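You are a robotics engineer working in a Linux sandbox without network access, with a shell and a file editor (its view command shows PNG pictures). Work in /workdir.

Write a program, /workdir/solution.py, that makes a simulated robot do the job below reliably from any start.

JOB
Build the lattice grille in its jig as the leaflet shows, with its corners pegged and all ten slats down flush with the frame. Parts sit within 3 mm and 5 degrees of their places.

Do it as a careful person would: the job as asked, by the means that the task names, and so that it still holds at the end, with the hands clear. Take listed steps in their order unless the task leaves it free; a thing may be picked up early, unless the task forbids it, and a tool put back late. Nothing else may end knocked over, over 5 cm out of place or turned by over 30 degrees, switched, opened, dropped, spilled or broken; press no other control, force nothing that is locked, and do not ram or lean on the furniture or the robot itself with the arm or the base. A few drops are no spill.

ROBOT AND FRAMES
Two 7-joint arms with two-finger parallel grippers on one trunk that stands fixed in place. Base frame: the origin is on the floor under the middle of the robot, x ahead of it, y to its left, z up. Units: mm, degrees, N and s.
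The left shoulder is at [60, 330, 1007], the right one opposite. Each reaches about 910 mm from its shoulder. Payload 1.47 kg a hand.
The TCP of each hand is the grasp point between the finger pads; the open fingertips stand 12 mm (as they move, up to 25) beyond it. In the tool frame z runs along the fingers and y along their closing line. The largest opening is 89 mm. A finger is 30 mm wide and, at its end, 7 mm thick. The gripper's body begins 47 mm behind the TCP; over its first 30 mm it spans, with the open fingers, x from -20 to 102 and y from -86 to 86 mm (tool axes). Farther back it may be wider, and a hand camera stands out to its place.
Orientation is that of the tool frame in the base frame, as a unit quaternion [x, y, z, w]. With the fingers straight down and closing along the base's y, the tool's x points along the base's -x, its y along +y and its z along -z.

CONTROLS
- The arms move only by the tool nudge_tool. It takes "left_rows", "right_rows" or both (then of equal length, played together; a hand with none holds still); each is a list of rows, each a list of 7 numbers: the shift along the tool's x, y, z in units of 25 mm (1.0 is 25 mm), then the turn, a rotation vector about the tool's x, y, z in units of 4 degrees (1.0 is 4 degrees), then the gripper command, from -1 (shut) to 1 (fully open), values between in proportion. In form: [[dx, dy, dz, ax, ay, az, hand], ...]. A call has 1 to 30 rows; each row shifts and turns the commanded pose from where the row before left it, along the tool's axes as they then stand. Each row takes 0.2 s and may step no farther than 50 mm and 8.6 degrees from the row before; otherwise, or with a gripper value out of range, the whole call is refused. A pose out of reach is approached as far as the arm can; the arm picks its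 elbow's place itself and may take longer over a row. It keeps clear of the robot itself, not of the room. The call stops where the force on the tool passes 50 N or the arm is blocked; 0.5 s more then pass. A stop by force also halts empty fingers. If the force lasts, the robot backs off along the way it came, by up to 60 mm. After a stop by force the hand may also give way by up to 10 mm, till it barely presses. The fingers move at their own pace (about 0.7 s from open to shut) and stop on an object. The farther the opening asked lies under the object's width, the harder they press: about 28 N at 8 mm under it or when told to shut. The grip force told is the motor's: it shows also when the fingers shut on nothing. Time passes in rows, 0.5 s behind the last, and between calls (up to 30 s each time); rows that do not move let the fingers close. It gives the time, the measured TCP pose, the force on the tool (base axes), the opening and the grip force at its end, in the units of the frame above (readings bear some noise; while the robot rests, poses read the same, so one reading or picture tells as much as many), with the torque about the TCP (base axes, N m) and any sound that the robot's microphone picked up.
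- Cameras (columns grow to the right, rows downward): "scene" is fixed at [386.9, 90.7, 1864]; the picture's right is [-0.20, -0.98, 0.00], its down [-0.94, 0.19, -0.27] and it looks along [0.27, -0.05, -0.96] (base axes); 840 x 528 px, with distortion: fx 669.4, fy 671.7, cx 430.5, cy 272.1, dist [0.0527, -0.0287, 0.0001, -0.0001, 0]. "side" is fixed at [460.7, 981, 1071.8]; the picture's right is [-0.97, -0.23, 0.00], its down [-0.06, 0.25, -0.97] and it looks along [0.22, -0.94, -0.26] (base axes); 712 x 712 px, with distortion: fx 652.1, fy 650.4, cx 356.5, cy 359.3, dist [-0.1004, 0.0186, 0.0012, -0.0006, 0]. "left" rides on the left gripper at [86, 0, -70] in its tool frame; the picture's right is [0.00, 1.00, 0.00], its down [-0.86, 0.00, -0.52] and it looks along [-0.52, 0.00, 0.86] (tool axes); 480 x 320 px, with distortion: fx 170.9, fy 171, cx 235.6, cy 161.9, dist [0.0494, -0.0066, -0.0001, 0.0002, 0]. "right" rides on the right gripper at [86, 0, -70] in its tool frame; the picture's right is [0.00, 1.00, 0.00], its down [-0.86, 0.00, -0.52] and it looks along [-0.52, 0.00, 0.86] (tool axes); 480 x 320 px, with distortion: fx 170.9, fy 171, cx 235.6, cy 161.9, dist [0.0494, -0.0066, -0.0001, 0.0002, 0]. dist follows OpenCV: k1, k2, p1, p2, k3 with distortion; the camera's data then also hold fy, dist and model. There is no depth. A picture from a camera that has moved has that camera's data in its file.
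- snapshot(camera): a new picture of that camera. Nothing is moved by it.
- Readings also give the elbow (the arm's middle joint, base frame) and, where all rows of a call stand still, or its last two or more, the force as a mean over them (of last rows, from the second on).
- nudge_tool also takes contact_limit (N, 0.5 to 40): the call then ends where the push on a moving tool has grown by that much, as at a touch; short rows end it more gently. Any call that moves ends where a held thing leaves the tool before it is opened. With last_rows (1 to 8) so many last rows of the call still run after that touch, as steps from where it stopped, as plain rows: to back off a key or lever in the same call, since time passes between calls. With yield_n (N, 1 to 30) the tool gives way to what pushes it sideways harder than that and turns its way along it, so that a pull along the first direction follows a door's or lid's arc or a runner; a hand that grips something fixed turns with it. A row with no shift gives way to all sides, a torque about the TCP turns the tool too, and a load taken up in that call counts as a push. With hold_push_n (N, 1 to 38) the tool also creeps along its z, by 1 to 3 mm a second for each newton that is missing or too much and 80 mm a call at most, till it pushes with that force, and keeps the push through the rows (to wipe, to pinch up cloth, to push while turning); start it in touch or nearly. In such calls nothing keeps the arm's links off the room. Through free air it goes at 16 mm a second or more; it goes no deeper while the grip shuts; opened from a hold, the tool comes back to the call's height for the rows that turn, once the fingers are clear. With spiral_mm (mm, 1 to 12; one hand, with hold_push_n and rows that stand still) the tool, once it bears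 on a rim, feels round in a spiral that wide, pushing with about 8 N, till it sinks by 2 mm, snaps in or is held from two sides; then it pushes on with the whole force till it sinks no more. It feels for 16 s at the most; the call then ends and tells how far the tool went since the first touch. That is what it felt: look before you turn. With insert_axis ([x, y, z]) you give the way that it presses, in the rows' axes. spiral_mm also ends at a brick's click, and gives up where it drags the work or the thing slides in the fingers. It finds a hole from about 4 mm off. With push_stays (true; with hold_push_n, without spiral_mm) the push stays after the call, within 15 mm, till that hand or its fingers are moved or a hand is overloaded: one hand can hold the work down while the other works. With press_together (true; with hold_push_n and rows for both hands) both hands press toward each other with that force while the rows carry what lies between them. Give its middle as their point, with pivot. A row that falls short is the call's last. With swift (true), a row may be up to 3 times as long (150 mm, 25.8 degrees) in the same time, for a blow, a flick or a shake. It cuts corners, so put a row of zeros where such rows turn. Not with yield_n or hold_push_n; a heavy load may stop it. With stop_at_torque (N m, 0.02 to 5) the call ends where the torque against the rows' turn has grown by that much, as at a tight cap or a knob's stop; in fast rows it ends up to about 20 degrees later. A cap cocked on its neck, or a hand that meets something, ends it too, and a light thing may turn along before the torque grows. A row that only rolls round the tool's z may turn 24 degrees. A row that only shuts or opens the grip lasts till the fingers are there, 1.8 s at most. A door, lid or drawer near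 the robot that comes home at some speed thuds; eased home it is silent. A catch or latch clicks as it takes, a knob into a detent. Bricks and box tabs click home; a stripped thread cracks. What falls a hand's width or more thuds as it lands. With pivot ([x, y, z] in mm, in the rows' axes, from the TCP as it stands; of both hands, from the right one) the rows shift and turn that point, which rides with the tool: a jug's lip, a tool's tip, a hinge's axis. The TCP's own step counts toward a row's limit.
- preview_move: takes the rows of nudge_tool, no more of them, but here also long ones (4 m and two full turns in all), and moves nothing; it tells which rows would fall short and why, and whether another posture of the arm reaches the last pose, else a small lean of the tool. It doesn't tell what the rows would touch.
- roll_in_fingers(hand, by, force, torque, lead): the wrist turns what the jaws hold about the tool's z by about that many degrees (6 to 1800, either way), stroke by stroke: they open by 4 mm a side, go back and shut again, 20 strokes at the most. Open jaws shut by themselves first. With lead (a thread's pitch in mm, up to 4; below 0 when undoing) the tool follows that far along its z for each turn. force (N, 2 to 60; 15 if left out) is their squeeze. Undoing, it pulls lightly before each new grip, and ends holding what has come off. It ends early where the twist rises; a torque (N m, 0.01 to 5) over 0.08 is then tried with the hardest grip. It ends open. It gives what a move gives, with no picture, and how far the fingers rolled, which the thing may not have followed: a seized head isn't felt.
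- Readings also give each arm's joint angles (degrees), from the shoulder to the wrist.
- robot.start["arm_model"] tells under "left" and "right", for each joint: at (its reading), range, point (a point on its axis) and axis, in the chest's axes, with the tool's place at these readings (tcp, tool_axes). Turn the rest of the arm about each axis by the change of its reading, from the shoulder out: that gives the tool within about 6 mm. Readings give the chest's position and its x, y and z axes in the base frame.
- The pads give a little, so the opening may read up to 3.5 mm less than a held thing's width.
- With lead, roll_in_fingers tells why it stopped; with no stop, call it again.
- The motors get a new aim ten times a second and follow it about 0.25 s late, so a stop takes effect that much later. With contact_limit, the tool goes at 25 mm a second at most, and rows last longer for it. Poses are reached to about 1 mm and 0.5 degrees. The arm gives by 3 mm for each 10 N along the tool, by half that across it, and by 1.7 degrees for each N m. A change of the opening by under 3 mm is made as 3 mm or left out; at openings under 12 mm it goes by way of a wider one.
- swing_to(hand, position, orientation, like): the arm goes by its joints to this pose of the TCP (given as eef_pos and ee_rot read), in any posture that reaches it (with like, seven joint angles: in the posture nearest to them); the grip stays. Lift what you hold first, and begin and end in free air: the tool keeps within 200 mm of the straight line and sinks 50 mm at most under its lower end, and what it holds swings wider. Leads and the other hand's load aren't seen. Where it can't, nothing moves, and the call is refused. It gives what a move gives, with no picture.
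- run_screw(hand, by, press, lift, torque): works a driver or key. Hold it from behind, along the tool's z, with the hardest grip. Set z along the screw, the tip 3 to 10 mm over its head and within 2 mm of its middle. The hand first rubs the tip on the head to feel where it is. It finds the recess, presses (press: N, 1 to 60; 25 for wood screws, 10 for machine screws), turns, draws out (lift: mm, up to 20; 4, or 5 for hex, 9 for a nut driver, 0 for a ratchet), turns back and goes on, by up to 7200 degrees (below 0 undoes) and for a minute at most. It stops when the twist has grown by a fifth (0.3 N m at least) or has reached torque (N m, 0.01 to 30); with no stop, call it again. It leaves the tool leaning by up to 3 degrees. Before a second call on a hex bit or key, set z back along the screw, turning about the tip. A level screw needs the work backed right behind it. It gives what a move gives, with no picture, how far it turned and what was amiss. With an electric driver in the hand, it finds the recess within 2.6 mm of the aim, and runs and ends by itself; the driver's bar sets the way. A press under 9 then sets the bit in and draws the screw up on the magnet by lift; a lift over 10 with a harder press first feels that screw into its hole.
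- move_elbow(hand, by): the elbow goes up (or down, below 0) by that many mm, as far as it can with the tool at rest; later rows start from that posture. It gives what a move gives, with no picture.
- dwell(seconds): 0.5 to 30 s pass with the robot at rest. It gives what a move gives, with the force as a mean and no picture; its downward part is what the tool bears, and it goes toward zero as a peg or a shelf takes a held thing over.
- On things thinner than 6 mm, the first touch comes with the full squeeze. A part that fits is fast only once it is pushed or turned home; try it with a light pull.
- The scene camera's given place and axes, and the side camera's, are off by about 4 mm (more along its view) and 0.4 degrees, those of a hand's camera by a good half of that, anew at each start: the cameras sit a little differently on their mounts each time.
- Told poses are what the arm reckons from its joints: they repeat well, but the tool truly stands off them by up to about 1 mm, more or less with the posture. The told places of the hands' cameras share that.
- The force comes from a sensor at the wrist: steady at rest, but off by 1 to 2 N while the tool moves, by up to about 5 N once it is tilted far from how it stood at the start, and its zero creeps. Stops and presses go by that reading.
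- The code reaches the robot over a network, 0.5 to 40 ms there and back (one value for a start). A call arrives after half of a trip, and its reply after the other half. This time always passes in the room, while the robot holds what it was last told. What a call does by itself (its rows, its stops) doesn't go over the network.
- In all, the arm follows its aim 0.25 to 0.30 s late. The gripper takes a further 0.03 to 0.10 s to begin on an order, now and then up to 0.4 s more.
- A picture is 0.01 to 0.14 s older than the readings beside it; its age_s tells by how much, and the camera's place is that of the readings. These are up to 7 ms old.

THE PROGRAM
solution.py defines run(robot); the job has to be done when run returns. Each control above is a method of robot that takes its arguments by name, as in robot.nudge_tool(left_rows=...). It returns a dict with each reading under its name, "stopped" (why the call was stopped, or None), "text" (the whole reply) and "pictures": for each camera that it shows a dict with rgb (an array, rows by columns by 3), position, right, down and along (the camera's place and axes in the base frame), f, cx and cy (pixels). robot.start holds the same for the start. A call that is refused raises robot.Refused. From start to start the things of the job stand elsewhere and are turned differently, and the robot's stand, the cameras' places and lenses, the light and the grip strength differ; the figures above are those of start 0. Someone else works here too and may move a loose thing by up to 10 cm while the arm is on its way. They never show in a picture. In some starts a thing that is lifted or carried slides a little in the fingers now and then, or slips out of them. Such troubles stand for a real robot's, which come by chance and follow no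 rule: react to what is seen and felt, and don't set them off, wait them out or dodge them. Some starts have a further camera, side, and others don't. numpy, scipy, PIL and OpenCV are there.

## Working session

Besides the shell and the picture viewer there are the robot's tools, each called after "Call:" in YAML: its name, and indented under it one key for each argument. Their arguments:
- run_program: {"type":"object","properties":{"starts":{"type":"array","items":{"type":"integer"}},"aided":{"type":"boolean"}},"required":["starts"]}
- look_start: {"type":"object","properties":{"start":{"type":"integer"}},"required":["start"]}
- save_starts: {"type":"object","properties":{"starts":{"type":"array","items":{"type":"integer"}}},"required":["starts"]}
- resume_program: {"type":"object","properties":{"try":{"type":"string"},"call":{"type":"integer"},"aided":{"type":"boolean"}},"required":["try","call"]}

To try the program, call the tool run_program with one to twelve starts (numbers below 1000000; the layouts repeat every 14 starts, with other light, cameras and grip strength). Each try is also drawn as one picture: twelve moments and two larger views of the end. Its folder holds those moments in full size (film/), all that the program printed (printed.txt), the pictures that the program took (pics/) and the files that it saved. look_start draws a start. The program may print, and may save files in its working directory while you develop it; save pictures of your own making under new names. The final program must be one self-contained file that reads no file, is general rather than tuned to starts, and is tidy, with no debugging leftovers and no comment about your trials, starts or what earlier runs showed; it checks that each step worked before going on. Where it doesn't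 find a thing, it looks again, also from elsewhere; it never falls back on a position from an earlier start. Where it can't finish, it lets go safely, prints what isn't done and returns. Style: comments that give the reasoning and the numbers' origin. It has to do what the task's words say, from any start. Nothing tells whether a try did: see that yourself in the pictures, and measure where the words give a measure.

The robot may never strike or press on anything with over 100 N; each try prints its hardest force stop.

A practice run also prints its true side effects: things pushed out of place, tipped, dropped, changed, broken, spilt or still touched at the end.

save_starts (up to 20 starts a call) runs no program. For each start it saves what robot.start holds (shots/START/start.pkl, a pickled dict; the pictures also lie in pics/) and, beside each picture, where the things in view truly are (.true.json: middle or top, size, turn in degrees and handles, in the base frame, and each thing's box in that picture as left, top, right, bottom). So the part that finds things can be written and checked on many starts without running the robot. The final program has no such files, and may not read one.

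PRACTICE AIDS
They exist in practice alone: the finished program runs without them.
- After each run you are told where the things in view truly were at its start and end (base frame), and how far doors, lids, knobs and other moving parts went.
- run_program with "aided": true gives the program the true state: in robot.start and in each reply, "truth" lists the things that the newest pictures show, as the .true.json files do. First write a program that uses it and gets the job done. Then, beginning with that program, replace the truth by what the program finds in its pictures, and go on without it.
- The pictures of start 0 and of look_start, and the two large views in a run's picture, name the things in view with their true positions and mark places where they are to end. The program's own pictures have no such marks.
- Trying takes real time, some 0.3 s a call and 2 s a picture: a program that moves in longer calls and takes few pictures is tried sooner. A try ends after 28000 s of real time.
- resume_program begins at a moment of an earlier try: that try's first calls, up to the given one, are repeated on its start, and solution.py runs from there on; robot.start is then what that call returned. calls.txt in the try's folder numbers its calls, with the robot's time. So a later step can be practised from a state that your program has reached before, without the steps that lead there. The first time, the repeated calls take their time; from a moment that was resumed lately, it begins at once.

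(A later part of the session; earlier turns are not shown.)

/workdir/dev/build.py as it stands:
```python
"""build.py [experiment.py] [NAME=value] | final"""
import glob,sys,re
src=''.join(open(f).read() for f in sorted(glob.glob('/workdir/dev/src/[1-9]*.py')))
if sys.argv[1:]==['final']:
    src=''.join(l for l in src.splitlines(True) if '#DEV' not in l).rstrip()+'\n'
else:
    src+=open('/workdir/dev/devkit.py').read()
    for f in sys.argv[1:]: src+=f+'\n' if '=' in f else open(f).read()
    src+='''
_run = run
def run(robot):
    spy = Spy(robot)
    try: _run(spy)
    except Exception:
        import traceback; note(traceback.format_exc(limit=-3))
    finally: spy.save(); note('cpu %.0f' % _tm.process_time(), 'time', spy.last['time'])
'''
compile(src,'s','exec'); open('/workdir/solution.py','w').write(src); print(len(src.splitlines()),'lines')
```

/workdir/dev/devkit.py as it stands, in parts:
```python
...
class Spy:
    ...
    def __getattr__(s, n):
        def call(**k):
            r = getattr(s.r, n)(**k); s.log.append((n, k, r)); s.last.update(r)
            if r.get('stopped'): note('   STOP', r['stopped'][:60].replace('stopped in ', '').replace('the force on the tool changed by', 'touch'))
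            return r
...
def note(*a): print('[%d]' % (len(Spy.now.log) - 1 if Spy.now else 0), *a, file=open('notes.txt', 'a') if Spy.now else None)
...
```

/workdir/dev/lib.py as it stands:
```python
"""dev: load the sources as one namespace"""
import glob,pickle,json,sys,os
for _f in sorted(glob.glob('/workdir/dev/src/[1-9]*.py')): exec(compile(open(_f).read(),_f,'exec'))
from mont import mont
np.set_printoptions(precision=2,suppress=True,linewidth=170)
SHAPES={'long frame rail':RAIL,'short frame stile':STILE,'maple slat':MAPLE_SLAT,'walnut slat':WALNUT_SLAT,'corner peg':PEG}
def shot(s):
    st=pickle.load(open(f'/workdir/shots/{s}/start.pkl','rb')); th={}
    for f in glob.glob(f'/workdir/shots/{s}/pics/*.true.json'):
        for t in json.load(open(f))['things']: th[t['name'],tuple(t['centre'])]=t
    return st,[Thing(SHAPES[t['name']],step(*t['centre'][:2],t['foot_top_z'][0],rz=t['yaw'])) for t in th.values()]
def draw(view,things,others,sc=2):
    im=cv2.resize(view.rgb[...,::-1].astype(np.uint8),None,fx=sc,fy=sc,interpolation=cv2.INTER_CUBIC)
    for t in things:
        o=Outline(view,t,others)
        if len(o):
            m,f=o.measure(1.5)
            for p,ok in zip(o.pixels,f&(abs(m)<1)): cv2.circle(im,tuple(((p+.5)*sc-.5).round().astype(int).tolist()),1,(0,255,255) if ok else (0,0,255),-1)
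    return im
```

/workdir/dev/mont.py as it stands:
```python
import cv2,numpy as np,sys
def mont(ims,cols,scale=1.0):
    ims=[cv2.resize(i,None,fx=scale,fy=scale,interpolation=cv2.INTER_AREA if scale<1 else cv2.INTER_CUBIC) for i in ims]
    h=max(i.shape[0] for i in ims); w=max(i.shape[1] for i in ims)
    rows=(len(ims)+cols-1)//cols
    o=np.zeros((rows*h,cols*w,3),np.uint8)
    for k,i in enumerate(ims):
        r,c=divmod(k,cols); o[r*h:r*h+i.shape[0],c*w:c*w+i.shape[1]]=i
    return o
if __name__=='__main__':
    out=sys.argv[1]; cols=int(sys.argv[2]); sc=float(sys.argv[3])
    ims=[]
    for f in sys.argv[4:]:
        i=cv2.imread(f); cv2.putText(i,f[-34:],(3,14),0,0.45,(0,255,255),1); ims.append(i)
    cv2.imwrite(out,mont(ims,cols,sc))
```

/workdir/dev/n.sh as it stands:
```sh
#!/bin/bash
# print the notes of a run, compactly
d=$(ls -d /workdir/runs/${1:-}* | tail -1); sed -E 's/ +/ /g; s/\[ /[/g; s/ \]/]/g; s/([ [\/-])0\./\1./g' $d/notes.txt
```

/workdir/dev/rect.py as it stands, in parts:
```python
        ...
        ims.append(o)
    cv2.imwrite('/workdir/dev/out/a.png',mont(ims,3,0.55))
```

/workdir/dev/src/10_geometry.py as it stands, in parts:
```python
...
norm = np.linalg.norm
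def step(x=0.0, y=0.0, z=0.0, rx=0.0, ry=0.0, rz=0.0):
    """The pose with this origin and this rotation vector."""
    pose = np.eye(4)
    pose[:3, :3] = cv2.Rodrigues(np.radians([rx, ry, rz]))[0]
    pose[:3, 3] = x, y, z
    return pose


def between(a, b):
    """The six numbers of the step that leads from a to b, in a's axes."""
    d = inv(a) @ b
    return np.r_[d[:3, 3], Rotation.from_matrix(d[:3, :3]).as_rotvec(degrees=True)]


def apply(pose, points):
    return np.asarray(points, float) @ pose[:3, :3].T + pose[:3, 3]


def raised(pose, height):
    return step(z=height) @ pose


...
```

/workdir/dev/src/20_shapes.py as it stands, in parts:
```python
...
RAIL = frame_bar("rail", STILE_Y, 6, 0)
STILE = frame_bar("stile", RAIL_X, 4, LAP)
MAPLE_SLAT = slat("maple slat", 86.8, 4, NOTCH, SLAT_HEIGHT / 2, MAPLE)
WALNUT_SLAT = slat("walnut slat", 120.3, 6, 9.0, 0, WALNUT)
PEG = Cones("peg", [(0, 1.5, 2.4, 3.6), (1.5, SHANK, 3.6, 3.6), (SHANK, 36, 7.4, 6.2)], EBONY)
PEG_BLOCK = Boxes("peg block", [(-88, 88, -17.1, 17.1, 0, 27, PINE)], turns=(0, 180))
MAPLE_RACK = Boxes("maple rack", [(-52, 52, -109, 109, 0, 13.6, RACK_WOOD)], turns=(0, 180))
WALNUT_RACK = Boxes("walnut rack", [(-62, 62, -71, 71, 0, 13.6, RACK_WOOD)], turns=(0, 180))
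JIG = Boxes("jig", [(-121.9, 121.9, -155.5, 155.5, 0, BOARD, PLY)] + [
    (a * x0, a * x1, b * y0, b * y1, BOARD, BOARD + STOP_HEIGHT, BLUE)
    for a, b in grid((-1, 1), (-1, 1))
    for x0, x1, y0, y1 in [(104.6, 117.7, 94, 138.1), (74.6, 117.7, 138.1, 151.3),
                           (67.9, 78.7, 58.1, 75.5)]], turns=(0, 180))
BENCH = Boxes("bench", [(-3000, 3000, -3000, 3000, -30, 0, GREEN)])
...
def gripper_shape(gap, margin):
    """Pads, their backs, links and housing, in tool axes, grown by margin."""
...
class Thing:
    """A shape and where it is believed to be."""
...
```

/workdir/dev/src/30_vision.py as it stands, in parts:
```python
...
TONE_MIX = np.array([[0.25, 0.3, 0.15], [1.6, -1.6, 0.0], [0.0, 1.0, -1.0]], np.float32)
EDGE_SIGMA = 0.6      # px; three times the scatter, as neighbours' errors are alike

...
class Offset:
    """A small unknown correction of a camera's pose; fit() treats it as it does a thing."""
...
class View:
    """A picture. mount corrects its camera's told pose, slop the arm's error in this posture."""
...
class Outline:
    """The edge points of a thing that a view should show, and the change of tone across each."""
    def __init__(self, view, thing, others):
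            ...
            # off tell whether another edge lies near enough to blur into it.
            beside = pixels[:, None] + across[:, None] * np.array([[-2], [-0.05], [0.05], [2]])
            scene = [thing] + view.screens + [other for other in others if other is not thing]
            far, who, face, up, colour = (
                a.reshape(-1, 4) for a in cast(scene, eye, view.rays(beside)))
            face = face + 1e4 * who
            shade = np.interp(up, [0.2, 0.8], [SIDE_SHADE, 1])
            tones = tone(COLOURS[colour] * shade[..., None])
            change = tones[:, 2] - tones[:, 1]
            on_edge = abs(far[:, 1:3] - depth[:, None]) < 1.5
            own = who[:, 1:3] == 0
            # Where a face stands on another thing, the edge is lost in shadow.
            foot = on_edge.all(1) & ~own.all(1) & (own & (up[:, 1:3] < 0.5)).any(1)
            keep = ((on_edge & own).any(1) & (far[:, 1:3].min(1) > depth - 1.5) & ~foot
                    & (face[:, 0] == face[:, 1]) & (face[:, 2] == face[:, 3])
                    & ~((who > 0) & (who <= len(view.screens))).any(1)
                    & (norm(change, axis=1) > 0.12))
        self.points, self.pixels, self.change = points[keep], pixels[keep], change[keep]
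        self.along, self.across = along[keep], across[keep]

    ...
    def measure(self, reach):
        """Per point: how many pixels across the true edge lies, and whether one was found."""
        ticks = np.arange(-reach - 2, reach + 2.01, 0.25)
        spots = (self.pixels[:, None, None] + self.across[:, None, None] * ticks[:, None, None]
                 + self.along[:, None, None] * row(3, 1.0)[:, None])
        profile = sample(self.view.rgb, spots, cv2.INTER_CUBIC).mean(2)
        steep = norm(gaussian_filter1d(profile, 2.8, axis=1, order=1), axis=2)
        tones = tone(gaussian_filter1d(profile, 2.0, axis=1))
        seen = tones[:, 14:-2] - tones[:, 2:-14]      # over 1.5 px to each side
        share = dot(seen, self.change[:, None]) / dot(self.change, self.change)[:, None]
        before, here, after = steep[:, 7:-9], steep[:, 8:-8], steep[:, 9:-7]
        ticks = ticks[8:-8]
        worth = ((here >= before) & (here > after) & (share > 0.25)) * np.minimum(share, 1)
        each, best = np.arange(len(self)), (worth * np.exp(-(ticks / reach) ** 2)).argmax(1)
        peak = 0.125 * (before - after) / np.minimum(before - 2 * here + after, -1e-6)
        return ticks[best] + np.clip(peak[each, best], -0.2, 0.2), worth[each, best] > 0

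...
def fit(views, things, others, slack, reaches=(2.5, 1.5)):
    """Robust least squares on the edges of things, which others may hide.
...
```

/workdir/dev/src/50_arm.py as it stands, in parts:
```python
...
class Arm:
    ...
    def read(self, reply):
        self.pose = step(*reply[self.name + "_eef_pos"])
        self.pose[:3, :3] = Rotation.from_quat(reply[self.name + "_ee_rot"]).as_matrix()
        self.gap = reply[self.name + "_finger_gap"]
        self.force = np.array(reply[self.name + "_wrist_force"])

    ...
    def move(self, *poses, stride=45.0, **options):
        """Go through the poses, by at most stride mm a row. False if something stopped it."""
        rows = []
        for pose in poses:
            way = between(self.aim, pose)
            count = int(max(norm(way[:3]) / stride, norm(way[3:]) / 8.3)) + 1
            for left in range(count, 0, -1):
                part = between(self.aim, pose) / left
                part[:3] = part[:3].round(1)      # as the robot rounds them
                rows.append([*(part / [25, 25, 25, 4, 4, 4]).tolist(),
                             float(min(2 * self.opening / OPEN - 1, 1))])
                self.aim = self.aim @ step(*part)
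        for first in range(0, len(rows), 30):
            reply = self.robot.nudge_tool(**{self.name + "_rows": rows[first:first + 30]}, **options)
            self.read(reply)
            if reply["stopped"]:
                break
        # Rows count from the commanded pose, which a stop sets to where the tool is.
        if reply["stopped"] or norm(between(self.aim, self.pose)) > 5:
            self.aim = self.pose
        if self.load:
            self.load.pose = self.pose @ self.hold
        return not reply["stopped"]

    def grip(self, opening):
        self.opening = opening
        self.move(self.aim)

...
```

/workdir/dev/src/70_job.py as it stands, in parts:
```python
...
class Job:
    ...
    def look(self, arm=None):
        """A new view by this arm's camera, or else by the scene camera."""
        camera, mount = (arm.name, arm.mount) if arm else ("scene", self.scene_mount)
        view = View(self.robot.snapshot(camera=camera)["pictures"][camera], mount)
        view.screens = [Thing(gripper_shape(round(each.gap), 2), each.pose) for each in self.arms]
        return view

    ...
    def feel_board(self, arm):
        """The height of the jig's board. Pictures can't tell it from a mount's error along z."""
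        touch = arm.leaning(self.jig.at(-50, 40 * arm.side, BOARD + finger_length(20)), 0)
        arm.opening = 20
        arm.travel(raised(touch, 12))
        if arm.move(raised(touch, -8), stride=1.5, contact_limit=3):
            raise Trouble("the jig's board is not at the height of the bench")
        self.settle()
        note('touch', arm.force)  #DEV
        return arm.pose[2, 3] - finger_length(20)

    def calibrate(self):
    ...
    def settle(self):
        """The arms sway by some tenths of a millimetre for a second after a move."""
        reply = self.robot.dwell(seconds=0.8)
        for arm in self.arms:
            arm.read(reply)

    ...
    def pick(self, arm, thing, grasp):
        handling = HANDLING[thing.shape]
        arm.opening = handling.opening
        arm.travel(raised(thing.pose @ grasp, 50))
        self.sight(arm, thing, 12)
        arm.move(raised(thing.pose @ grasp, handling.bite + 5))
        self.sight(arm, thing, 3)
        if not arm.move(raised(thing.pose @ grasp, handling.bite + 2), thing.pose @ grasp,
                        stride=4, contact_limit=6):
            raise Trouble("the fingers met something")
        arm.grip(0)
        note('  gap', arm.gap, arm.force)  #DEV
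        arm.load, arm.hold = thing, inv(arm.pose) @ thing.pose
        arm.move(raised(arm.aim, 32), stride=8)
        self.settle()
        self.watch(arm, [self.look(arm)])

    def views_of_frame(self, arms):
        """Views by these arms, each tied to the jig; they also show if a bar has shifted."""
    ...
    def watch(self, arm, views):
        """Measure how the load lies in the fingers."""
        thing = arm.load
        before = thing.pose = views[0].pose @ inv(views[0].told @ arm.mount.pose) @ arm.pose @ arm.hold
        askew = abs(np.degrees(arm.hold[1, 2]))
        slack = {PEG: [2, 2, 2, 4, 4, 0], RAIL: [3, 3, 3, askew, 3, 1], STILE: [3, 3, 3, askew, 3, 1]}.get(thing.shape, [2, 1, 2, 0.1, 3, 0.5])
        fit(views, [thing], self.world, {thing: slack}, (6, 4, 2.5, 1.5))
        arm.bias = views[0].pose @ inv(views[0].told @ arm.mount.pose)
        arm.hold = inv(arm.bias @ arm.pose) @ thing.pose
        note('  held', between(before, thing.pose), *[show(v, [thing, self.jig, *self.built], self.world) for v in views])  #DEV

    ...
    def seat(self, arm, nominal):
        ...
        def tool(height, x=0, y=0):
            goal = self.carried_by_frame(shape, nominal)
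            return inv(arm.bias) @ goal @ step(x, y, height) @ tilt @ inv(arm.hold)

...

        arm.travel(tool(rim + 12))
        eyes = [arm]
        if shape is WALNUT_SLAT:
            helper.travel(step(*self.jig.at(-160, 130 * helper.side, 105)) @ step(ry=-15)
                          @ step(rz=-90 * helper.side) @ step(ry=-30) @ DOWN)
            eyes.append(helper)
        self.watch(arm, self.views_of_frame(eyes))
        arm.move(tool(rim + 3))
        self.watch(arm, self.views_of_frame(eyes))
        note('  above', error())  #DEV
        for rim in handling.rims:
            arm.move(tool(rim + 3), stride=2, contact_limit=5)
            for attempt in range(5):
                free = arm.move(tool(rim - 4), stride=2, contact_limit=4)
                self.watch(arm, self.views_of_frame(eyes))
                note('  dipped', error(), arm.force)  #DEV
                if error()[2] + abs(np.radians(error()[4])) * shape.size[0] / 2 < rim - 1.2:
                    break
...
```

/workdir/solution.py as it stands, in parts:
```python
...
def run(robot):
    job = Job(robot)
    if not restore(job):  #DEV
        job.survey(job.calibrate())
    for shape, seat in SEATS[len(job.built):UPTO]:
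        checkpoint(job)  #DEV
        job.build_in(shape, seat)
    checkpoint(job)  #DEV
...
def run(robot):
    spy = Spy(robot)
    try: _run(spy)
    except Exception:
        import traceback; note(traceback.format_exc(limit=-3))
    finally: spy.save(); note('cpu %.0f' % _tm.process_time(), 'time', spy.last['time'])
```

```bash
cd /workdir; cat > dev/crop.py <<'E'
"""crop.py run x0 y0 w h scale cols n..."""
import sys,glob,cv2
from mont import mont
d=sorted(glob.glob('/workdir/runs/%s*'%sys.argv[1]))[-1]; x,y,w,h=map(int,sys.argv[2:6]); ims=[]
for n in sys.argv[8:]:
    i=cv2.imread(glob.glob(d+'/seen/%03d*'%int(n))[0])[y:y+h,x:x+w].copy(); cv2.putText(i,n,(3,22),0,0.8,(255,255,255),2); ims.append(i)
cv2.imwrite('/workdir/dev/out/a.png',mont(ims,int(sys.argv[7]),float(sys.argv[6])))
E
python dev/crop.py 012 330 230 300 330 1.3 3 14 15 16
```

```text
(no output)
```

View /workdir/dev/out/a.png

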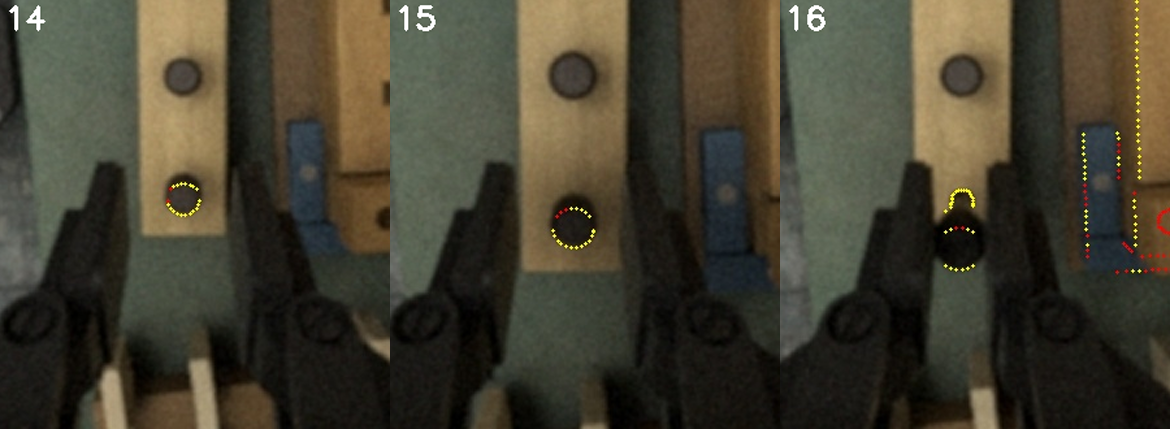

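```bash
cd /workdir/dev; python - <<'E'
p='src/30_vision.py'; s=open(p).read()
s=s.replace('''            # Where a face stands on another thing, the edge is lost in shadow.
            foot = on_edge.all(1) & ~own.all(1) & (own & (up[:, 1:3] < 0.5)).any(1)
            keep = ((on_edge & own).any(1) & (far[:, 1:3].min(1) > depth - 1.5) & ~foot
''','''            if thing.shape is PEG:
                # It is so dark that nothing shows but its silhouette.
                face[who == 0], lost = 0, own.all(1)
            else:
                # Where a face stands on another thing, the edge is lost in shadow.
                lost = on_edge.all(1) & ~own.all(1) & (own & (up[:, 1:3] < 0.5)).any(1)
            keep = ((on_edge & own).any(1) & (far[:, 1:3].min(1) > depth - 1.5) & ~lost
''')
open(p,'w').write(s)
p='src/50_arm.py'; s=open(p).read()
s=s.replace('''    def grip(self, opening):''','''    def trim_aim(self):
        """At rest in free air, the readings show where the commanded pose is, with some noise."""
        miss = between(self.aim, self.pose)
        self.aim = self.aim @ step(*miss * (0.4 if norm(miss) < 1 else 0.8))

    def grip(self, opening):''')
s=s.replace("norm(between(self.aim, self.pose)) > 5:\n","norm(between(self.aim, self.pose)) > 5:\n            if not reply['stopped']: note('   SHORT', self.name, between(self.aim, self.pose), reply[self.name + '_joint angles'])  #DEV\n")
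open(p,'w').write(s)
p='src/70_job.py'; s=open(p).read()
s=s.replace('''        self.settle()
        view, before = self.look(arm), thing.pose
''','''        self.settle()
        arm.trim_aim()
        view, before = self.look(arm), thing.pose
''')
s=s.replace('''        fit(views, [thing], self.world, {thing: slack}, (6, 4, 2.5, 1.5))
''','''        if thing.shape is not PEG:
            fit(views, [thing], self.world, {thing: slack}, (6, 4, 2.5, 1.5))
''')
s=s.replace('''        arm.move(raised(arm.aim, 32), stride=8)
''','''        arm.hold[1, 3] -= apply(arm.hold, (0, 0, thing.shape.size[2] - handling.bite / 2))[1]
        arm.move(raised(arm.aim, 32), stride=8)
''')
s=s.replace('''        arm.move(tool(rim + 3))
        self.watch(arm, self.views_of_frame(eyes))
''','''        arm.trim_aim()
        arm.move(tool(rim + 3))
        self.watch(arm, self.views_of_frame(eyes))
        arm.trim_aim()
''')
open(p,'w').write(s)
E
sed -i "s/r\['stopped'\]\[:60\].replace('stopped in ', '').replace('the force on the tool changed by', 'touch')/r['stopped'][11:18] + (' touch' if 'as was asked' in r['stopped'] else r['stopped'][18:200])/" devkit.py
python build.py UPTO=18 "RESUME='010_start0',140"
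```

```text
1163 lines
```

Call:
resume_program:
  try: "010_start0"
  call: 140
  aided: true

```text
start 0: the program ran to its end; ended at 832 s after 512 calls; force stops 0; side effects: none; picture: runs/013_start0/film.png
truly, at the start (base frame, mm): long frame rail middle [684.0, 205.0, 754.0], turned 2.0 degrees; short frame stile middle [800.0, -324.0, 754.0], turned -95.0 degrees; long frame rail middle [676.0, 285.0, 754.0], turned -14.0 degrees; short frame stile middle [888.0, -194.0, 754.0], turned -102.0 degrees; maple slat middle [541.0, -259.0, 758.0], turned -86.0 degrees; maple slat middle [579.0, -256.0, 758.0], turned -86.0 degrees; maple slat middle [617.0, -254.0, 758.0], turned -86.0 degrees; maple slat middle [655.0, -251.0, 758.0], turned -86.0 degrees; maple slat middle [692.0, -248.0, 758.0], turned -86.0 degrees; maple slat middle [730.0, -246.0, 758.0], turned -86.0 degrees; walnut slat middle [689.0, 482.0, 758.0], turned 6.0 degrees; walnut slat middle [694.0, 444.0, 758.0], turned 6.0 degrees; walnut slat middle [698.0, 406.0, 758.0], turned 6.0 degrees; walnut slat middle [702.0, 369.0, 758.0], turned 6.0 degrees; corner peg middle [578.0, 40.0, 761.0], turned -93.0 degrees; corner peg middle [576.0, -6.0, 761.0], turned -93.0 degrees
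truly, at the end (base frame, mm): long frame rail middle [827.0, 19.0, 763.0], turned 90.0 degrees; short frame stile middle [735.0, 145.0, 763.0], turned 180.0 degrees; long frame rail middle [643.0, 20.0, 763.0], turned -90.0 degrees; short frame stile middle [736.0, -105.0, 763.0], turned 0.0 degrees; maple slat middle [735.0, 104.0, 765.0], turned 0.0 degrees; maple slat middle [736.0, -63.0, 765.0], turned 180.0 degrees; maple slat middle [736.0, -30.0, 765.0], turned 180.0 degrees; maple slat middle [735.0, 3.0, 765.0], turned 180.0 degrees; maple slat middle [735.0, 37.0, 765.0], turned 180.0 degrees; maple slat middle [735.0, 70.0, 765.0], turned 180.0 degrees; walnut slat middle [785.0, 20.0, 765.0], turned -90.0 degrees; walnut slat middle [752.0, 20.0, 765.0], turned -90.0 degrees; walnut slat middle [719.0, 20.0, 765.0], turned -90.0 degrees; walnut slat middle [685.0, 20.0, 765.0], turned 90.0 degrees; corner peg middle [643.0, 145.0, 771.0], turned -179.0 degrees; corner peg middle [644.0, -105.0, 771.0], turned -175.0 degrees
```

```bash
cd /workdir; dev/n.sh | grep -v "sight\|gap\|held"
```

```text
[0] == checkpoint 140 built 3
[0] drag 35.0 39.99999999999997
[11] dragged [853.79 -184.8 738.84 -. . -110.7] true[-.79 -.2 1.16] y-111 t0
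[25] STOP row 5 ( touch
[39] seat stile left tilt 0
[45] above [.41 .1 17.32 .17 -.18 -.03]
[49] dipped [.3 .19 8.8 .27 -.34 -.07] [-.4 -.2 -1.2]
[52] down [-.18 .19 -.08 .11 -.19 -.14] [-.4 -.3 -.9]
[56] placed [.01 .19 -.03 .01 -.16 -.12] #12 194/.96/.21 true[.18 -.23 .97] y0 t0
[57] == checkpoint 197 built 4
[69] seat peg right tilt 0
[75] above [.15 . 27.17 .28 -.09 -.1]
[79] dipped [-.25 -.13 20.48 .29 -.07 -.1] [-.2 -.3 1.3]
[82] down [-.39 -.14 -1.04 .14 -.06 -.] [1.1 . 2.3]
[86] placed [-.15 .17 .09 -. -.03 .] #20 25/1.00/.25 true[-251.3 98.1 -9.15] y-93 t0
[87] == checkpoint 227 built 5
[99] seat peg left tilt 0
[105] above [.46 .24 26.85 .1 -.08 -.26]
[109] dipped [.25 .55 19.99 .1 -.05 -.36] [-.5 . -.5]
[112] down [.66 .35 -.29 .14 -.22 -.34] [-.1 .2 2.]
[116] placed [.3 -.25 .64 . -.1 -.] #28 26/1.00/.13 true[-247.41 -105.32 -9.71] y-93 t0
[117] == checkpoint 257 built 6
[129] seat peg left tilt 0
[135] above [.2 -.66 26.38 -.18 -.12 .14]
[139] dipped [-.09 -.5 18.96 -.14 .03 -.38] [-.5 .1 .2]
[142] down [.06 -.88 .09 -.15 .03 -.38] [.1 .1 1.5]
[146] placed [-.18 -.25 .43 . -.09 .] #36 20/1.00/.12 true[-.11 -.34 .5] y-179 t0
[147] == checkpoint 287 built 7
[159] seat peg left tilt 0
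[165] above [.69 .25 27.07 .12 -.29 -.09]
[169] dipped [.07 -.12 20.35 .23 .16 .02] [.2 . .3]
[170] STOP row 8 ( touch
[172] down [-.14 -.13 .11 .2 .18 -.01] [-.1 .2 .3]
[176] placed [-.44 .27 1.31 -. -.24 .] #44 23/.91/.52 true[.52 -1.05 -.38] y-180 t0
[177] == checkpoint 317 built 8
[189] seat maple slat left tilt 0
[195] above [-.5 -.03 26.54 .13 .36 -.02]
[199] dipped [-.18 -.24 19.58 .03 -.09 -.09] [-.1 -.1 .]
[202] down [.94 -.16 -.85 .01 -1.01 -.09] [.4 -.2 2.1]
[206] placed [.92 -.08 -1.08 -. -.58 -.06] #52 144/.81/.14 true[.79 -.73 2.01] y0 t0
[207] == checkpoint 347 built 9
[219] seat maple slat right tilt 0
[225] above [.28 -.27 27.54 -.18 -1.04 .]
[229] dipped [-.23 -.12 20.72 .1 -.08 .01] [.5 -.3 -.1]
[232] down [-.67 -.12 .39 .14 .09 .04] [1.6 .8 2.8]
[236] placed [-.45 -.4 .73 . -.33 .23] #60 141/.84/.13 true[-.65 -.86 .21] y180 t0
[237] == checkpoint 377 built 10
[249] seat maple slat right tilt 0
[255] above [-.09 .04 27.63 .26 -.08 -.15]
[259] dipped [-.2 .03 19.87 .24 .03 -.12] [.4 .2 -.6]
[262] down [-.31 -.02 .07 .21 .11 -.02] [.9 .3 1.2]
[266] placed [-.17 -.19 .52 . .16 .12] #68 140/.86/.13 true[-.17 -.65 .42] y180 t0
[267] == checkpoint 407 built 11
[279] seat maple slat right tilt 0
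[285] above [-.47 .12 26.62 .01 .04 -.05]
[289] dipped [.37 .39 19.95 .02 -. -.2] [-.1 -.4 .2]
[292] down [-.27 -.02 .16 .02 .35 -.04] [1.5 .7 2.7]
[296] placed [-.28 -.19 .23 . -.12 .04] #76 146/.82/.13 true[-.22 -.31 .7] y180 t0
[297] == checkpoint 437 built 12
[309] seat maple slat right tilt 0
[315] above [-.73 1.1 26.18 -.23 .14 -.31]
[319] dipped [.11 .18 19.66 .2 -.24 -.03] [.3 -.5 .3]
[322] down [.24 -. .85 .25 -.35 .07] [1.2 .4 2.2]
[326] placed [-.01 -.38 -.05 . .26 .22] #84 148/.78/.13 true[.35 -.81 .98] y180 t0
[327] == checkpoint 467 built 13
[339] seat maple slat right tilt 0
[345] above [.05 -.51 26.96 .01 .08 .01]
[349] dipped [.39 -.4 20.33 . -.14 -.] [.2 . -.7]
[352] down [.35 -.44 .14 . .3 .18] [.7 -.2 3.3]
[356] placed [.5 -.68 -.29 . .14 .21] #92 146/.82/.16 true[-.19 -.18 1.23] y180 t0
[357] == checkpoint 497 built 14
[369] seat walnut slat left tilt 0
[378] above [.01 -.5 26.96 -.13 .09 .3]
[383] dipped [.57 -.15 19.17 -.11 .43 .13] [-.2 .4 .]
[388] dipped [-.79 -1.47 8.14 -.3 -.59 .53] [.8 .3 3.]
[389] STOP row 3 ( touch
[392] down [-.47 -1.7 8.16 -.13 -1.16 .7] [-.2 .3 .7]
[397] placed [.01 -.83 -1.37 -.02 .76 -.45] #106 118/.20/.22 #107 122/.62/.29 true[-.96 -.72 2.3] y90 t0
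[398] == checkpoint 538 built 15
[410] seat walnut slat left tilt 0
[419] above [-.2 .03 26.73 -.2 .32 .01]
[424] dipped [-.05 .47 19.35 .33 .07 -.31] [-.5 -.1 .6]
[429] dipped [.43 1.85 6.37 .36 .14 -.12] [-.7 .4 .6]
[430] STOP row 3 ( touch
[433] down [.46 2.08 6.13 .38 .59 .24] [-1. .5 .6]
[438] placed [.68 1.36 -1.82 .01 .65 .56] #121 123/.31/.28 #122 147/.57/.18 true[-1.05 .2 2.76] y-90 t0
[439] == checkpoint 579 built 16
[451] seat walnut slat left tilt 0
[460] above [.1 -.35 23.79 -.04 1.53 -.08]
[465] dipped [-.41 -.2 20.91 .32 .19 -.15] [-.2 -1.8 1.8]
[470] dipped [-.04 1.13 7.12 .32 .19 .21] [-.7 -1.8 .5]
[471] STOP row 3 ( touch
[474] down [-.24 2.86 3.85 .29 .46 .38] [-.8 -.5 1.1]
[479] placed [. 2.07 -2.37 -.01 -.05 .02] #136 147/.27/.32 #137 109/.54/.15 true[-2.1 -.65 3.3] y-90 t0
[480] == checkpoint 620 built 17
[492] seat walnut slat left tilt 8
[501] above [-.03 1.11 26.03 8.14 .02 -.11]
[506] dipped [-.29 -.09 21.22 8.35 .52 .12] [.8 -2. 3.1]
[511] placed [.04 -.17 -.58 .01 .06 .24] #147 116/.32/.12 #148 108/.88/.19 true[-.18 -.72 1.51] y-90 t0
[512] == checkpoint 652 built 18
[512] cpu 45 time 832.5
```

```bash
cd /workdir; dev/n.sh | sed -n '/checkpoint 538/,/checkpoint 579/p'; python dev/crop.py 013 0 0 960 640 0.8 2 113 114 117 118 121 122
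```

```text
[398] == checkpoint 538 built 15
[402] sight walnut slat [.25 1.04 .01 -. -. .05] #108 186/.58/.30 true[.42 -1.58 .72] y6 t0
[405] sight walnut slat [-. -1.3 .18 -. -. .13] #109 157/.59/.25 true[.28 -.29 .55] y6 t0
[407] gap 8.0 [.3 .1 1.5]
[410] held [-. .12 .46 -. -1.41 .24] #110 62/.92/.10
[410] seat walnut slat left tilt 0
[415] held [-1.22 -.02 -1.38 .02 1.33 .02] #111 62/.31/.39 #112 161/.51/.20
[419] held [.27 .26 .14 .01 .08 -.18] #113 62/.23/.22 #114 144/.47/.15
[419] above [-.2 .03 26.73 -.2 .32 .01]
[424] held [-.33 -.12 .02 .01 -.06 -.21] #115 60/.18/.20 #116 136/.47/.17
[424] dipped [-.05 .47 19.35 .33 .07 -.31] [-.5 -.1 .6]
[429] held [.24 1.39 -1.71 .01 .04 .22] #117 62/.10/1.04 #118 117/.63/.26
[429] dipped [.43 1.85 6.37 .36 .14 -.12] [-.7 .4 .6]
[430] STOP row 3 ( touch
[433] held [.03 .21 -.24 .01 .44 .38] #119 66/.27/.36 #120 125/.62/.30
[433] down [.46 2.08 6.13 .38 .59 .24] [-1. .5 .6]
[438] placed [.68 1.36 -1.82 .01 .65 .56] #121 123/.31/.28 #122 147/.57/.18 true[-1.05 .2 2.76] y-90 t0
[439] == checkpoint 579 built 16
```

View /workdir/dev/out/a.png

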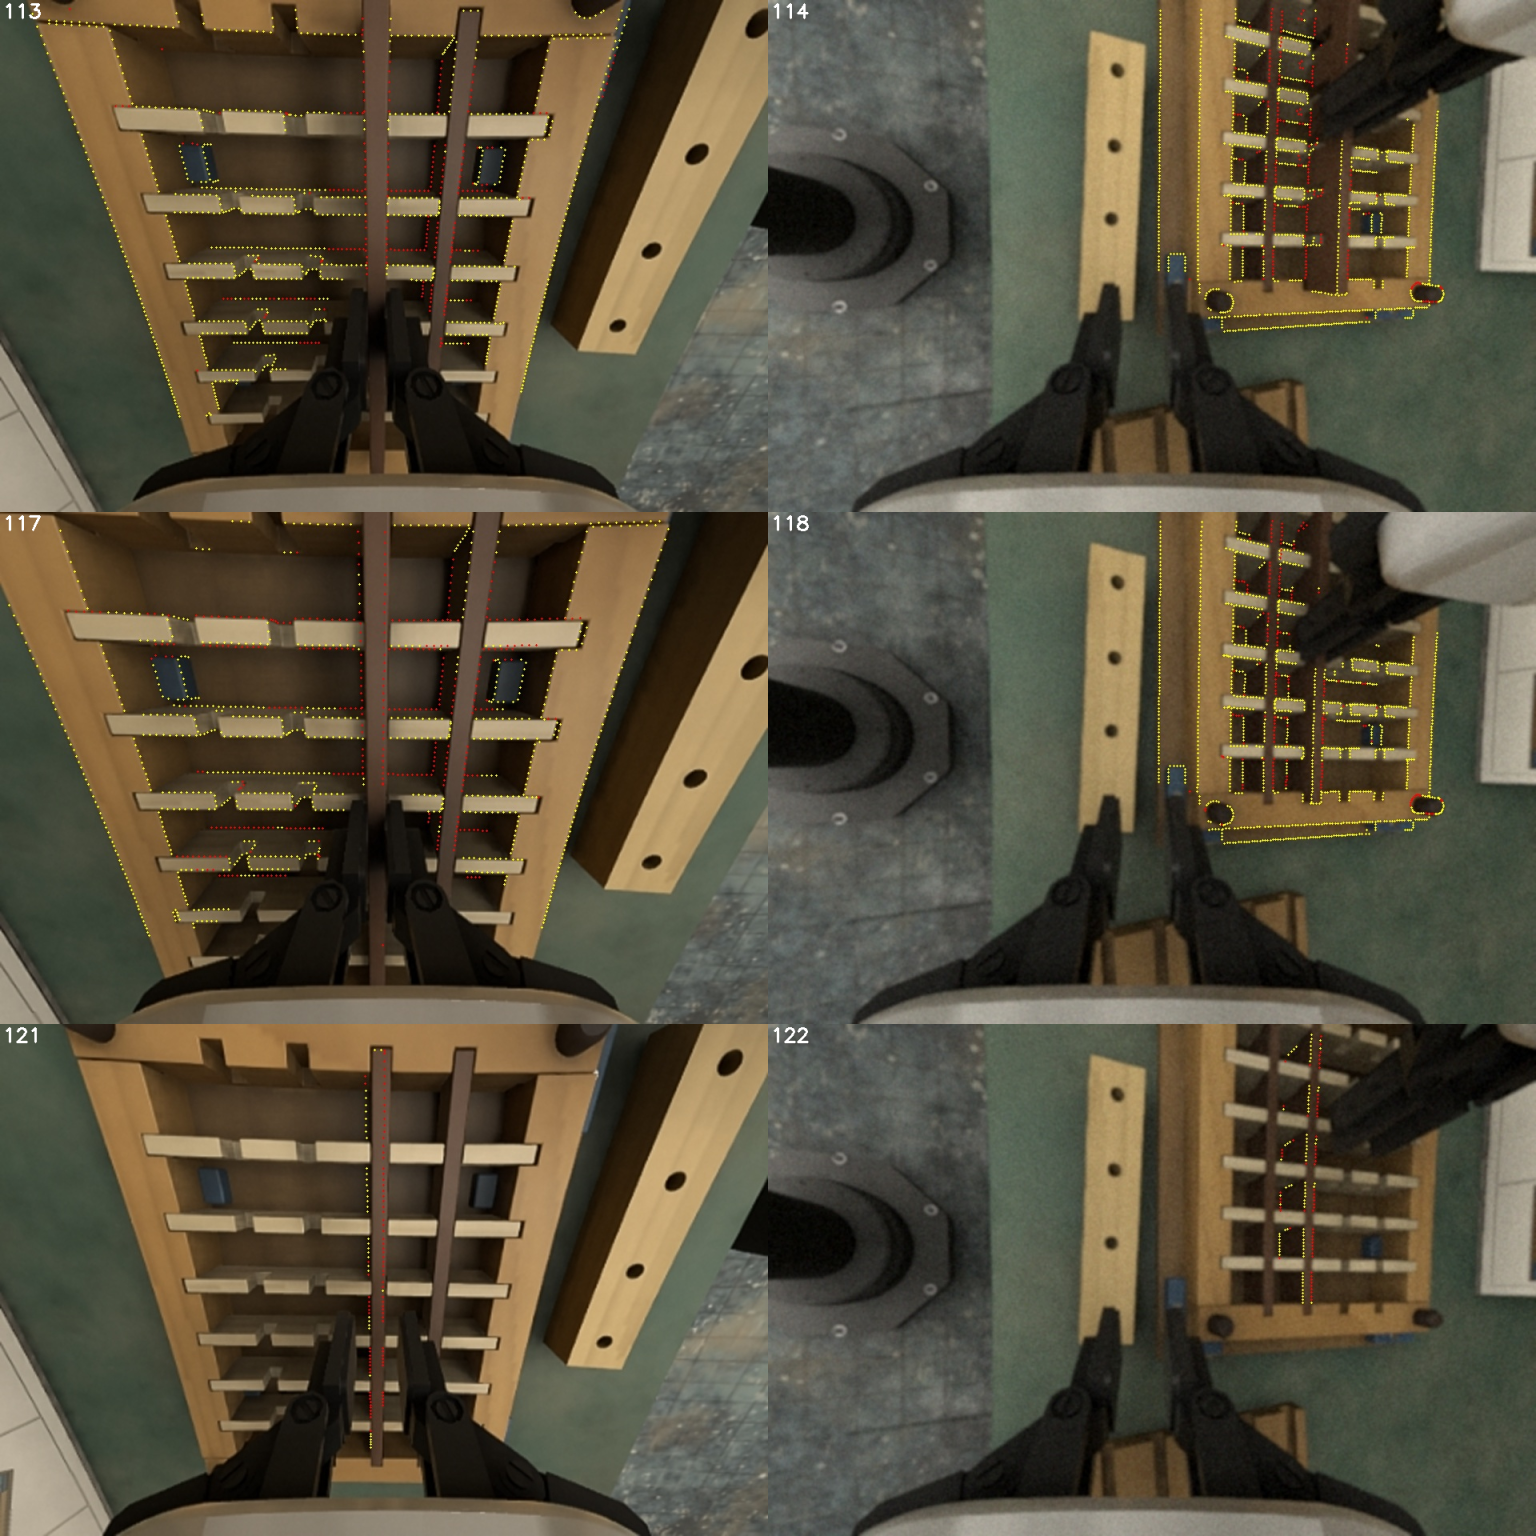

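```bash
cd /workdir/dev; cat > replay.py <<'E'
"""replay.py run [NAME=value ...]: the present code on the logged replies of a run"""
import sys,glob,os,pickle,shutil
d=sorted(glob.glob('/workdir/runs/%s*'%sys.argv[1]))[-1]
for _f in sorted(glob.glob('/workdir/dev/src/[1-9]*.py'))+['/workdir/dev/devkit.py']: exec(compile(open(_f).read(),_f,'exec'))
for l in open(d+'/solution.py'):
    if l.startswith(('RESUME=','UPTO=')): exec(l)
for a in sys.argv[2:]: exec(a if '=' in a else open(a).read())
class End(BaseException): pass
class Replay:
    Refused=KeyError
    def __init__(s): s.L=pickle.load(open(d+'/log.pkl','rb')); s.start=s.L[0][2]; s.i=0
    def __getattr__(s,n):
        def call(**k):
            key=lambda n,k:(n,k.get('camera'),'left_rows' in k,'contact_limit' in k)
            if s.i+1>=len(s.L): raise End
            if key(n,k)!=key(*s.L[s.i+1][:2]):
                if n=='nudge_tool' and key(n,k)==key(*s.L[s.i][:2]): return s.L[s.i][2]
                if key(*s.L[s.i][:2])==key(*s.L[s.i+1][:2]): s.i+=1; return call(**k)
                print('diverged at',s.i+1,key(n,k),key(*s.L[s.i+1][:2])); raise End
            s.i+=1; return s.L[s.i][2]
        return call
shutil.rmtree('/workdir/runs/000_replay',ignore_errors=True); os.makedirs('/workdir/runs/000_replay'); os.chdir('/workdir/runs/000_replay')
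try: run(Spy(Replay()))
except End: pass
E
python - <<'E'
p='src/30_vision.py'; s=open(p).read()
s=s.replace('''            change = tones[:, 2] - tones[:, 1]
''','''            change = tones[:, 2] - tones[:, 1]
            # Floors and flanks may lie in deep shadow: count only on the
            # difference in brightness that is there either way.
            dim = DEEP_SHADOW * (np.isin(colour, [GREEN, PLY, RACK_WOOD]) | (up < 0.5))
            change[:, 0] = np.clip(0, change[:, 0] - dim[:, 2], change[:, 0] + dim[:, 1])
''')
s=s.replace('''EDGE_SIGMA =''','''DEEP_SHADOW = 0.55    # in tone: the board between the slats has 0.4 of its brightness
EDGE_SIGMA =''',1)
s=s.replace('''        worth = ((here >= before) & (here > after) & (share > 0.25)) * np.minimum(share, 1)
''','''        worth = ((here >= before) & (here > after) & (share > 0.25)) * np.minimum(share, 1)
        worth = worth * np.sqrt(here)
''')
open(p,'w').write(s)
E
time python replay.py 013; ./n.sh 000 | sed -n '/checkpoint 467/,$p' | grep -v "gap\|seat"
```

```text
diverged at 466 ('nudge_tool', None, True, False) ('nudge_tool', None, True, True)
[327] == checkpoint 467 built 13
[331] sight maple slat [.66 .04 .41 . . .14] #85 181/.97/.17 true[.35 -1.15 .32] y-86 t0
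[334] sight maple slat [.08 .03 .06 . . -.01] #86 172/.89/.16 true[.38 -1.23 .26] y-86 t0
[339] held [-.09 -.09 -.14 . .23 .23] #87 61/.97/.08
[342] held [-.31 .76 -. -.01 -.02 .11] #88 57/.84/.12
[345] held [.02 -.1 -.23 . .06 -.01] #89 59/.86/.14
[345] above [.07 -.52 26.95 .01 .08 .01]
[349] held [.06 .04 .56 -. -.22 .] #90 59/.90/.11
[349] dipped [.39 -.42 20.32 . -.14 -.] [.2 . -.7]
[352] held [-.2 .15 -.19 . .41 .12] #91 52/1.00/.11
[352] down [.37 -.46 .12 . .3 .18] [.7 -.2 3.3]
[356] placed [.52 -.67 -.25 . .12 .21] #92 148/.80/.16 true[-.21 -.19 1.18] y180 t0
[357] == checkpoint 497 built 14
[361] sight walnut slat [.49 -.01 -.06 . . -.13] #93 106/.79/.49 true[-.12 .2 .8] y6 t0
[364] sight walnut slat [. .34 -.2 -. . -.1] #94 82/.73/.27 true[-.08 -.14 .99] y6 t0
[369] held [-. .51 .48 -. -1.1 .5] #95 34/.88/.13
[374] held [.59 -1.21 -.7 -.01 .87 .13] #96 62/.53/.31 #97 144/.67/.29
[378] held [-.36 .56 -.36 -.02 .36 .14] #98 62/.48/.52 #99 146/.67/.32
[378] above [-.03 -.38 26.88 -.18 .36 .21]
[383] held [.33 -.16 -.69 -. .52 -.03] #100 61/.74/.52 #101 130/.73/.38
[383] dipped [.42 -.07 18.59 -.2 .89 .16] [-.2 .4 .]
[388] held [-.8 .05 -.45 -.01 -.02 -.01] #102 59/.73/.37 #103 114/.74/.30
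[388] dipped [-.84 -.45 8.3 -.38 .46 .1] [.8 .3 3.]
[389] STOP row 3 ( touch
[392] held [.08 -.06 .01 -. .09 -.01] #104 58/.76/.35 #105 114/.71/.31
[392] down [-.87 -.27 8.31 -.22 .55 .08] [-.2 .3 .7]
[397] placed [-.02 .12 -.51 -. .09 .06] #106 104/.79/.22 #107 121/.69/.26 true[.07 -.6 1.44] y90 t0
[398] == checkpoint 538 built 15
[402] sight walnut slat [.31 .34 -.18 -. . -.12] #108 106/.80/.35 true[.28 -.9 .92] y6 t0
[405] sight walnut slat [. .32 -.23 -. . -.18] #109 82/.73/.36 true[.31 -1.22 1.14] y6 t0
[410] held [-. .26 .52 -. -1.64 .64] #110 34/.88/.17
[415] held [-1.33 -.01 -.52 .03 1.67 -.01] #111 62/.55/.50 #112 159/.75/.31
[419] held [.33 .24 .15 .02 .04 -.2] #113 62/.61/.63 #114 144/.68/.23
[419] above [-.19 .12 27.08 -.16 .43 -.11]
[424] held [-.42 -.45 .09 .02 -.03 -.02] #115 59/.63/.40 #116 135/.74/.28
[424] dipped [-.09 .14 19.81 .35 .22 -.2] [-.5 -.1 .6]
[429] held [.1 -.02 -.73 .01 -.03 .25] #117 57/.81/.44 #118 116/.76/.25
[429] dipped [.21 .08 7.84 .35 .2 .] [-.7 .4 .6]
[430] STOP row 3 ( touch
[433] held [.05 -. -.13 .01 -.02 -.03] #119 55/.76/.37 #120 116/.72/.23
[433] down [.25 .05 7.71 .35 .19 -.04] [-1. .5 .6]
[438] placed [.15 -.25 -.32 .01 -.11 -.15] #121 108/.68/.24 #122 147/.74/.22 true[.74 -.53 1.25] y-90 t0
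[439] == checkpoint 579 built 16
[443] sight walnut slat [.33 -.05 -.09 . . .02] #123 99/.91/.41 true[.4 -.29 .83] y6 t0
[446] sight walnut slat [. .3 -.35 -. . .11] #124 72/.99/.51 true[.43 -.58 1.18] y6 t0
[451] held [-. .33 .41 . -1.12 .49] #125 28/.96/.19
[456] held [-.94 .03 .04 .03 1.49 -.22] #126 69/.58/.36 #127 186/.78/.35
[460] held [-.41 -.08 -.51 .01 -.63 -.29] #128 64/.73/.54 #129 169/.71/.22
[460] above [.07 -.22 23.75 -.16 1.55 -.12]
[465] held [.33 -.29 .1 .01 .23 .18] #130 62/.81/.49 #131 159/.64/.25
[465] dipped [-.39 -.28 20.98 .33 .25 -.02] [-.2 -1.8 1.8]
real	0m37.622s
user	0m42.495s
sys	0m0.280s
```

```bash
cd /workdir/dev; cat > keep.py <<'E'
_show=show; KEEP={}
def show(view,things,others,tag=''):
    r=_show(view,things,others,tag)
    KEEP[show.n]=dict(rgb=view.rgb.astype(np.uint8),matrix=view.matrix,distortion=view.distortion,pose=view.pose,screens=[(2*(t.shape.boxes[1,2]+2),t.pose) for t in view.screens],world=[(t.shape.name,t.pose) for t in others],k=others.index(things[0]))
    return r
import atexit; atexit.register(lambda:pickle.dump(KEEP,open('/workdir/dev/keep.pkl','wb')))
E
cat >> lib.py <<'E'
_SH = {s.name: s for s in (RAIL, STILE, PEG, MAPLE_SLAT, WALNUT_SLAT, JIG, BENCH, PEG_BLOCK, MAPLE_RACK, WALNUT_RACK)}
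@functools.cache
def _keep(): return pickle.load(open('/workdir/dev/keep.pkl','rb'))
def kept(n):
    d=_keep()[n]; v=View.__new__(View); v.rgb=d['rgb'].astype(np.float32); v.matrix=d['matrix']; v.distortion=d['distortion']; v.told=d['pose']; v.mount=Offset(); v.slop=Offset()
    v.screens=[Thing(gripper_shape(g,2),p) for g,p in d['screens']]; w=[Thing(_SH[a],p) for a,p in d['world']]
    return v,w[d['k']],w
E
python replay.py 013 keep.py; cat > t6.py <<'E'
from lib import *
ims=[]
for n in map(int,sys.argv[1:]):
    v,t,w=kept(n); o=Outline(v,t,w); c=np.median(o.pixels,0).astype(int); m,f=o.measure(1.5)
    x0,y0=max(c[0]-18,0),max(c[1]-40,0); S=9
    im=cv2.resize(np.clip(v.rgb[y0:y0+80,x0:x0+36,::-1]*1.4,0,255).astype(np.uint8),None,fx=S,fy=S,interpolation=cv2.INTER_NEAREST)
    P=lambda p:tuple(((p-[x0,y0]+.5)*S-.5).round().astype(int).tolist())
    for p,a,d,k in zip(o.pixels,o.across,m,f):
        cv2.circle(im,P(p),1,(0,255,255),-1)
        if k: cv2.circle(im,P(p+a*d),2,(255,255,0),1)
    ims.append(im)
cv2.imwrite('out/a.png',mont(ims,len(ims)))
E
python t6.py 113 114 124 89
```

```text
diverged at 466 ('nudge_tool', None, True, False) ('nudge_tool', None, True, True)
```

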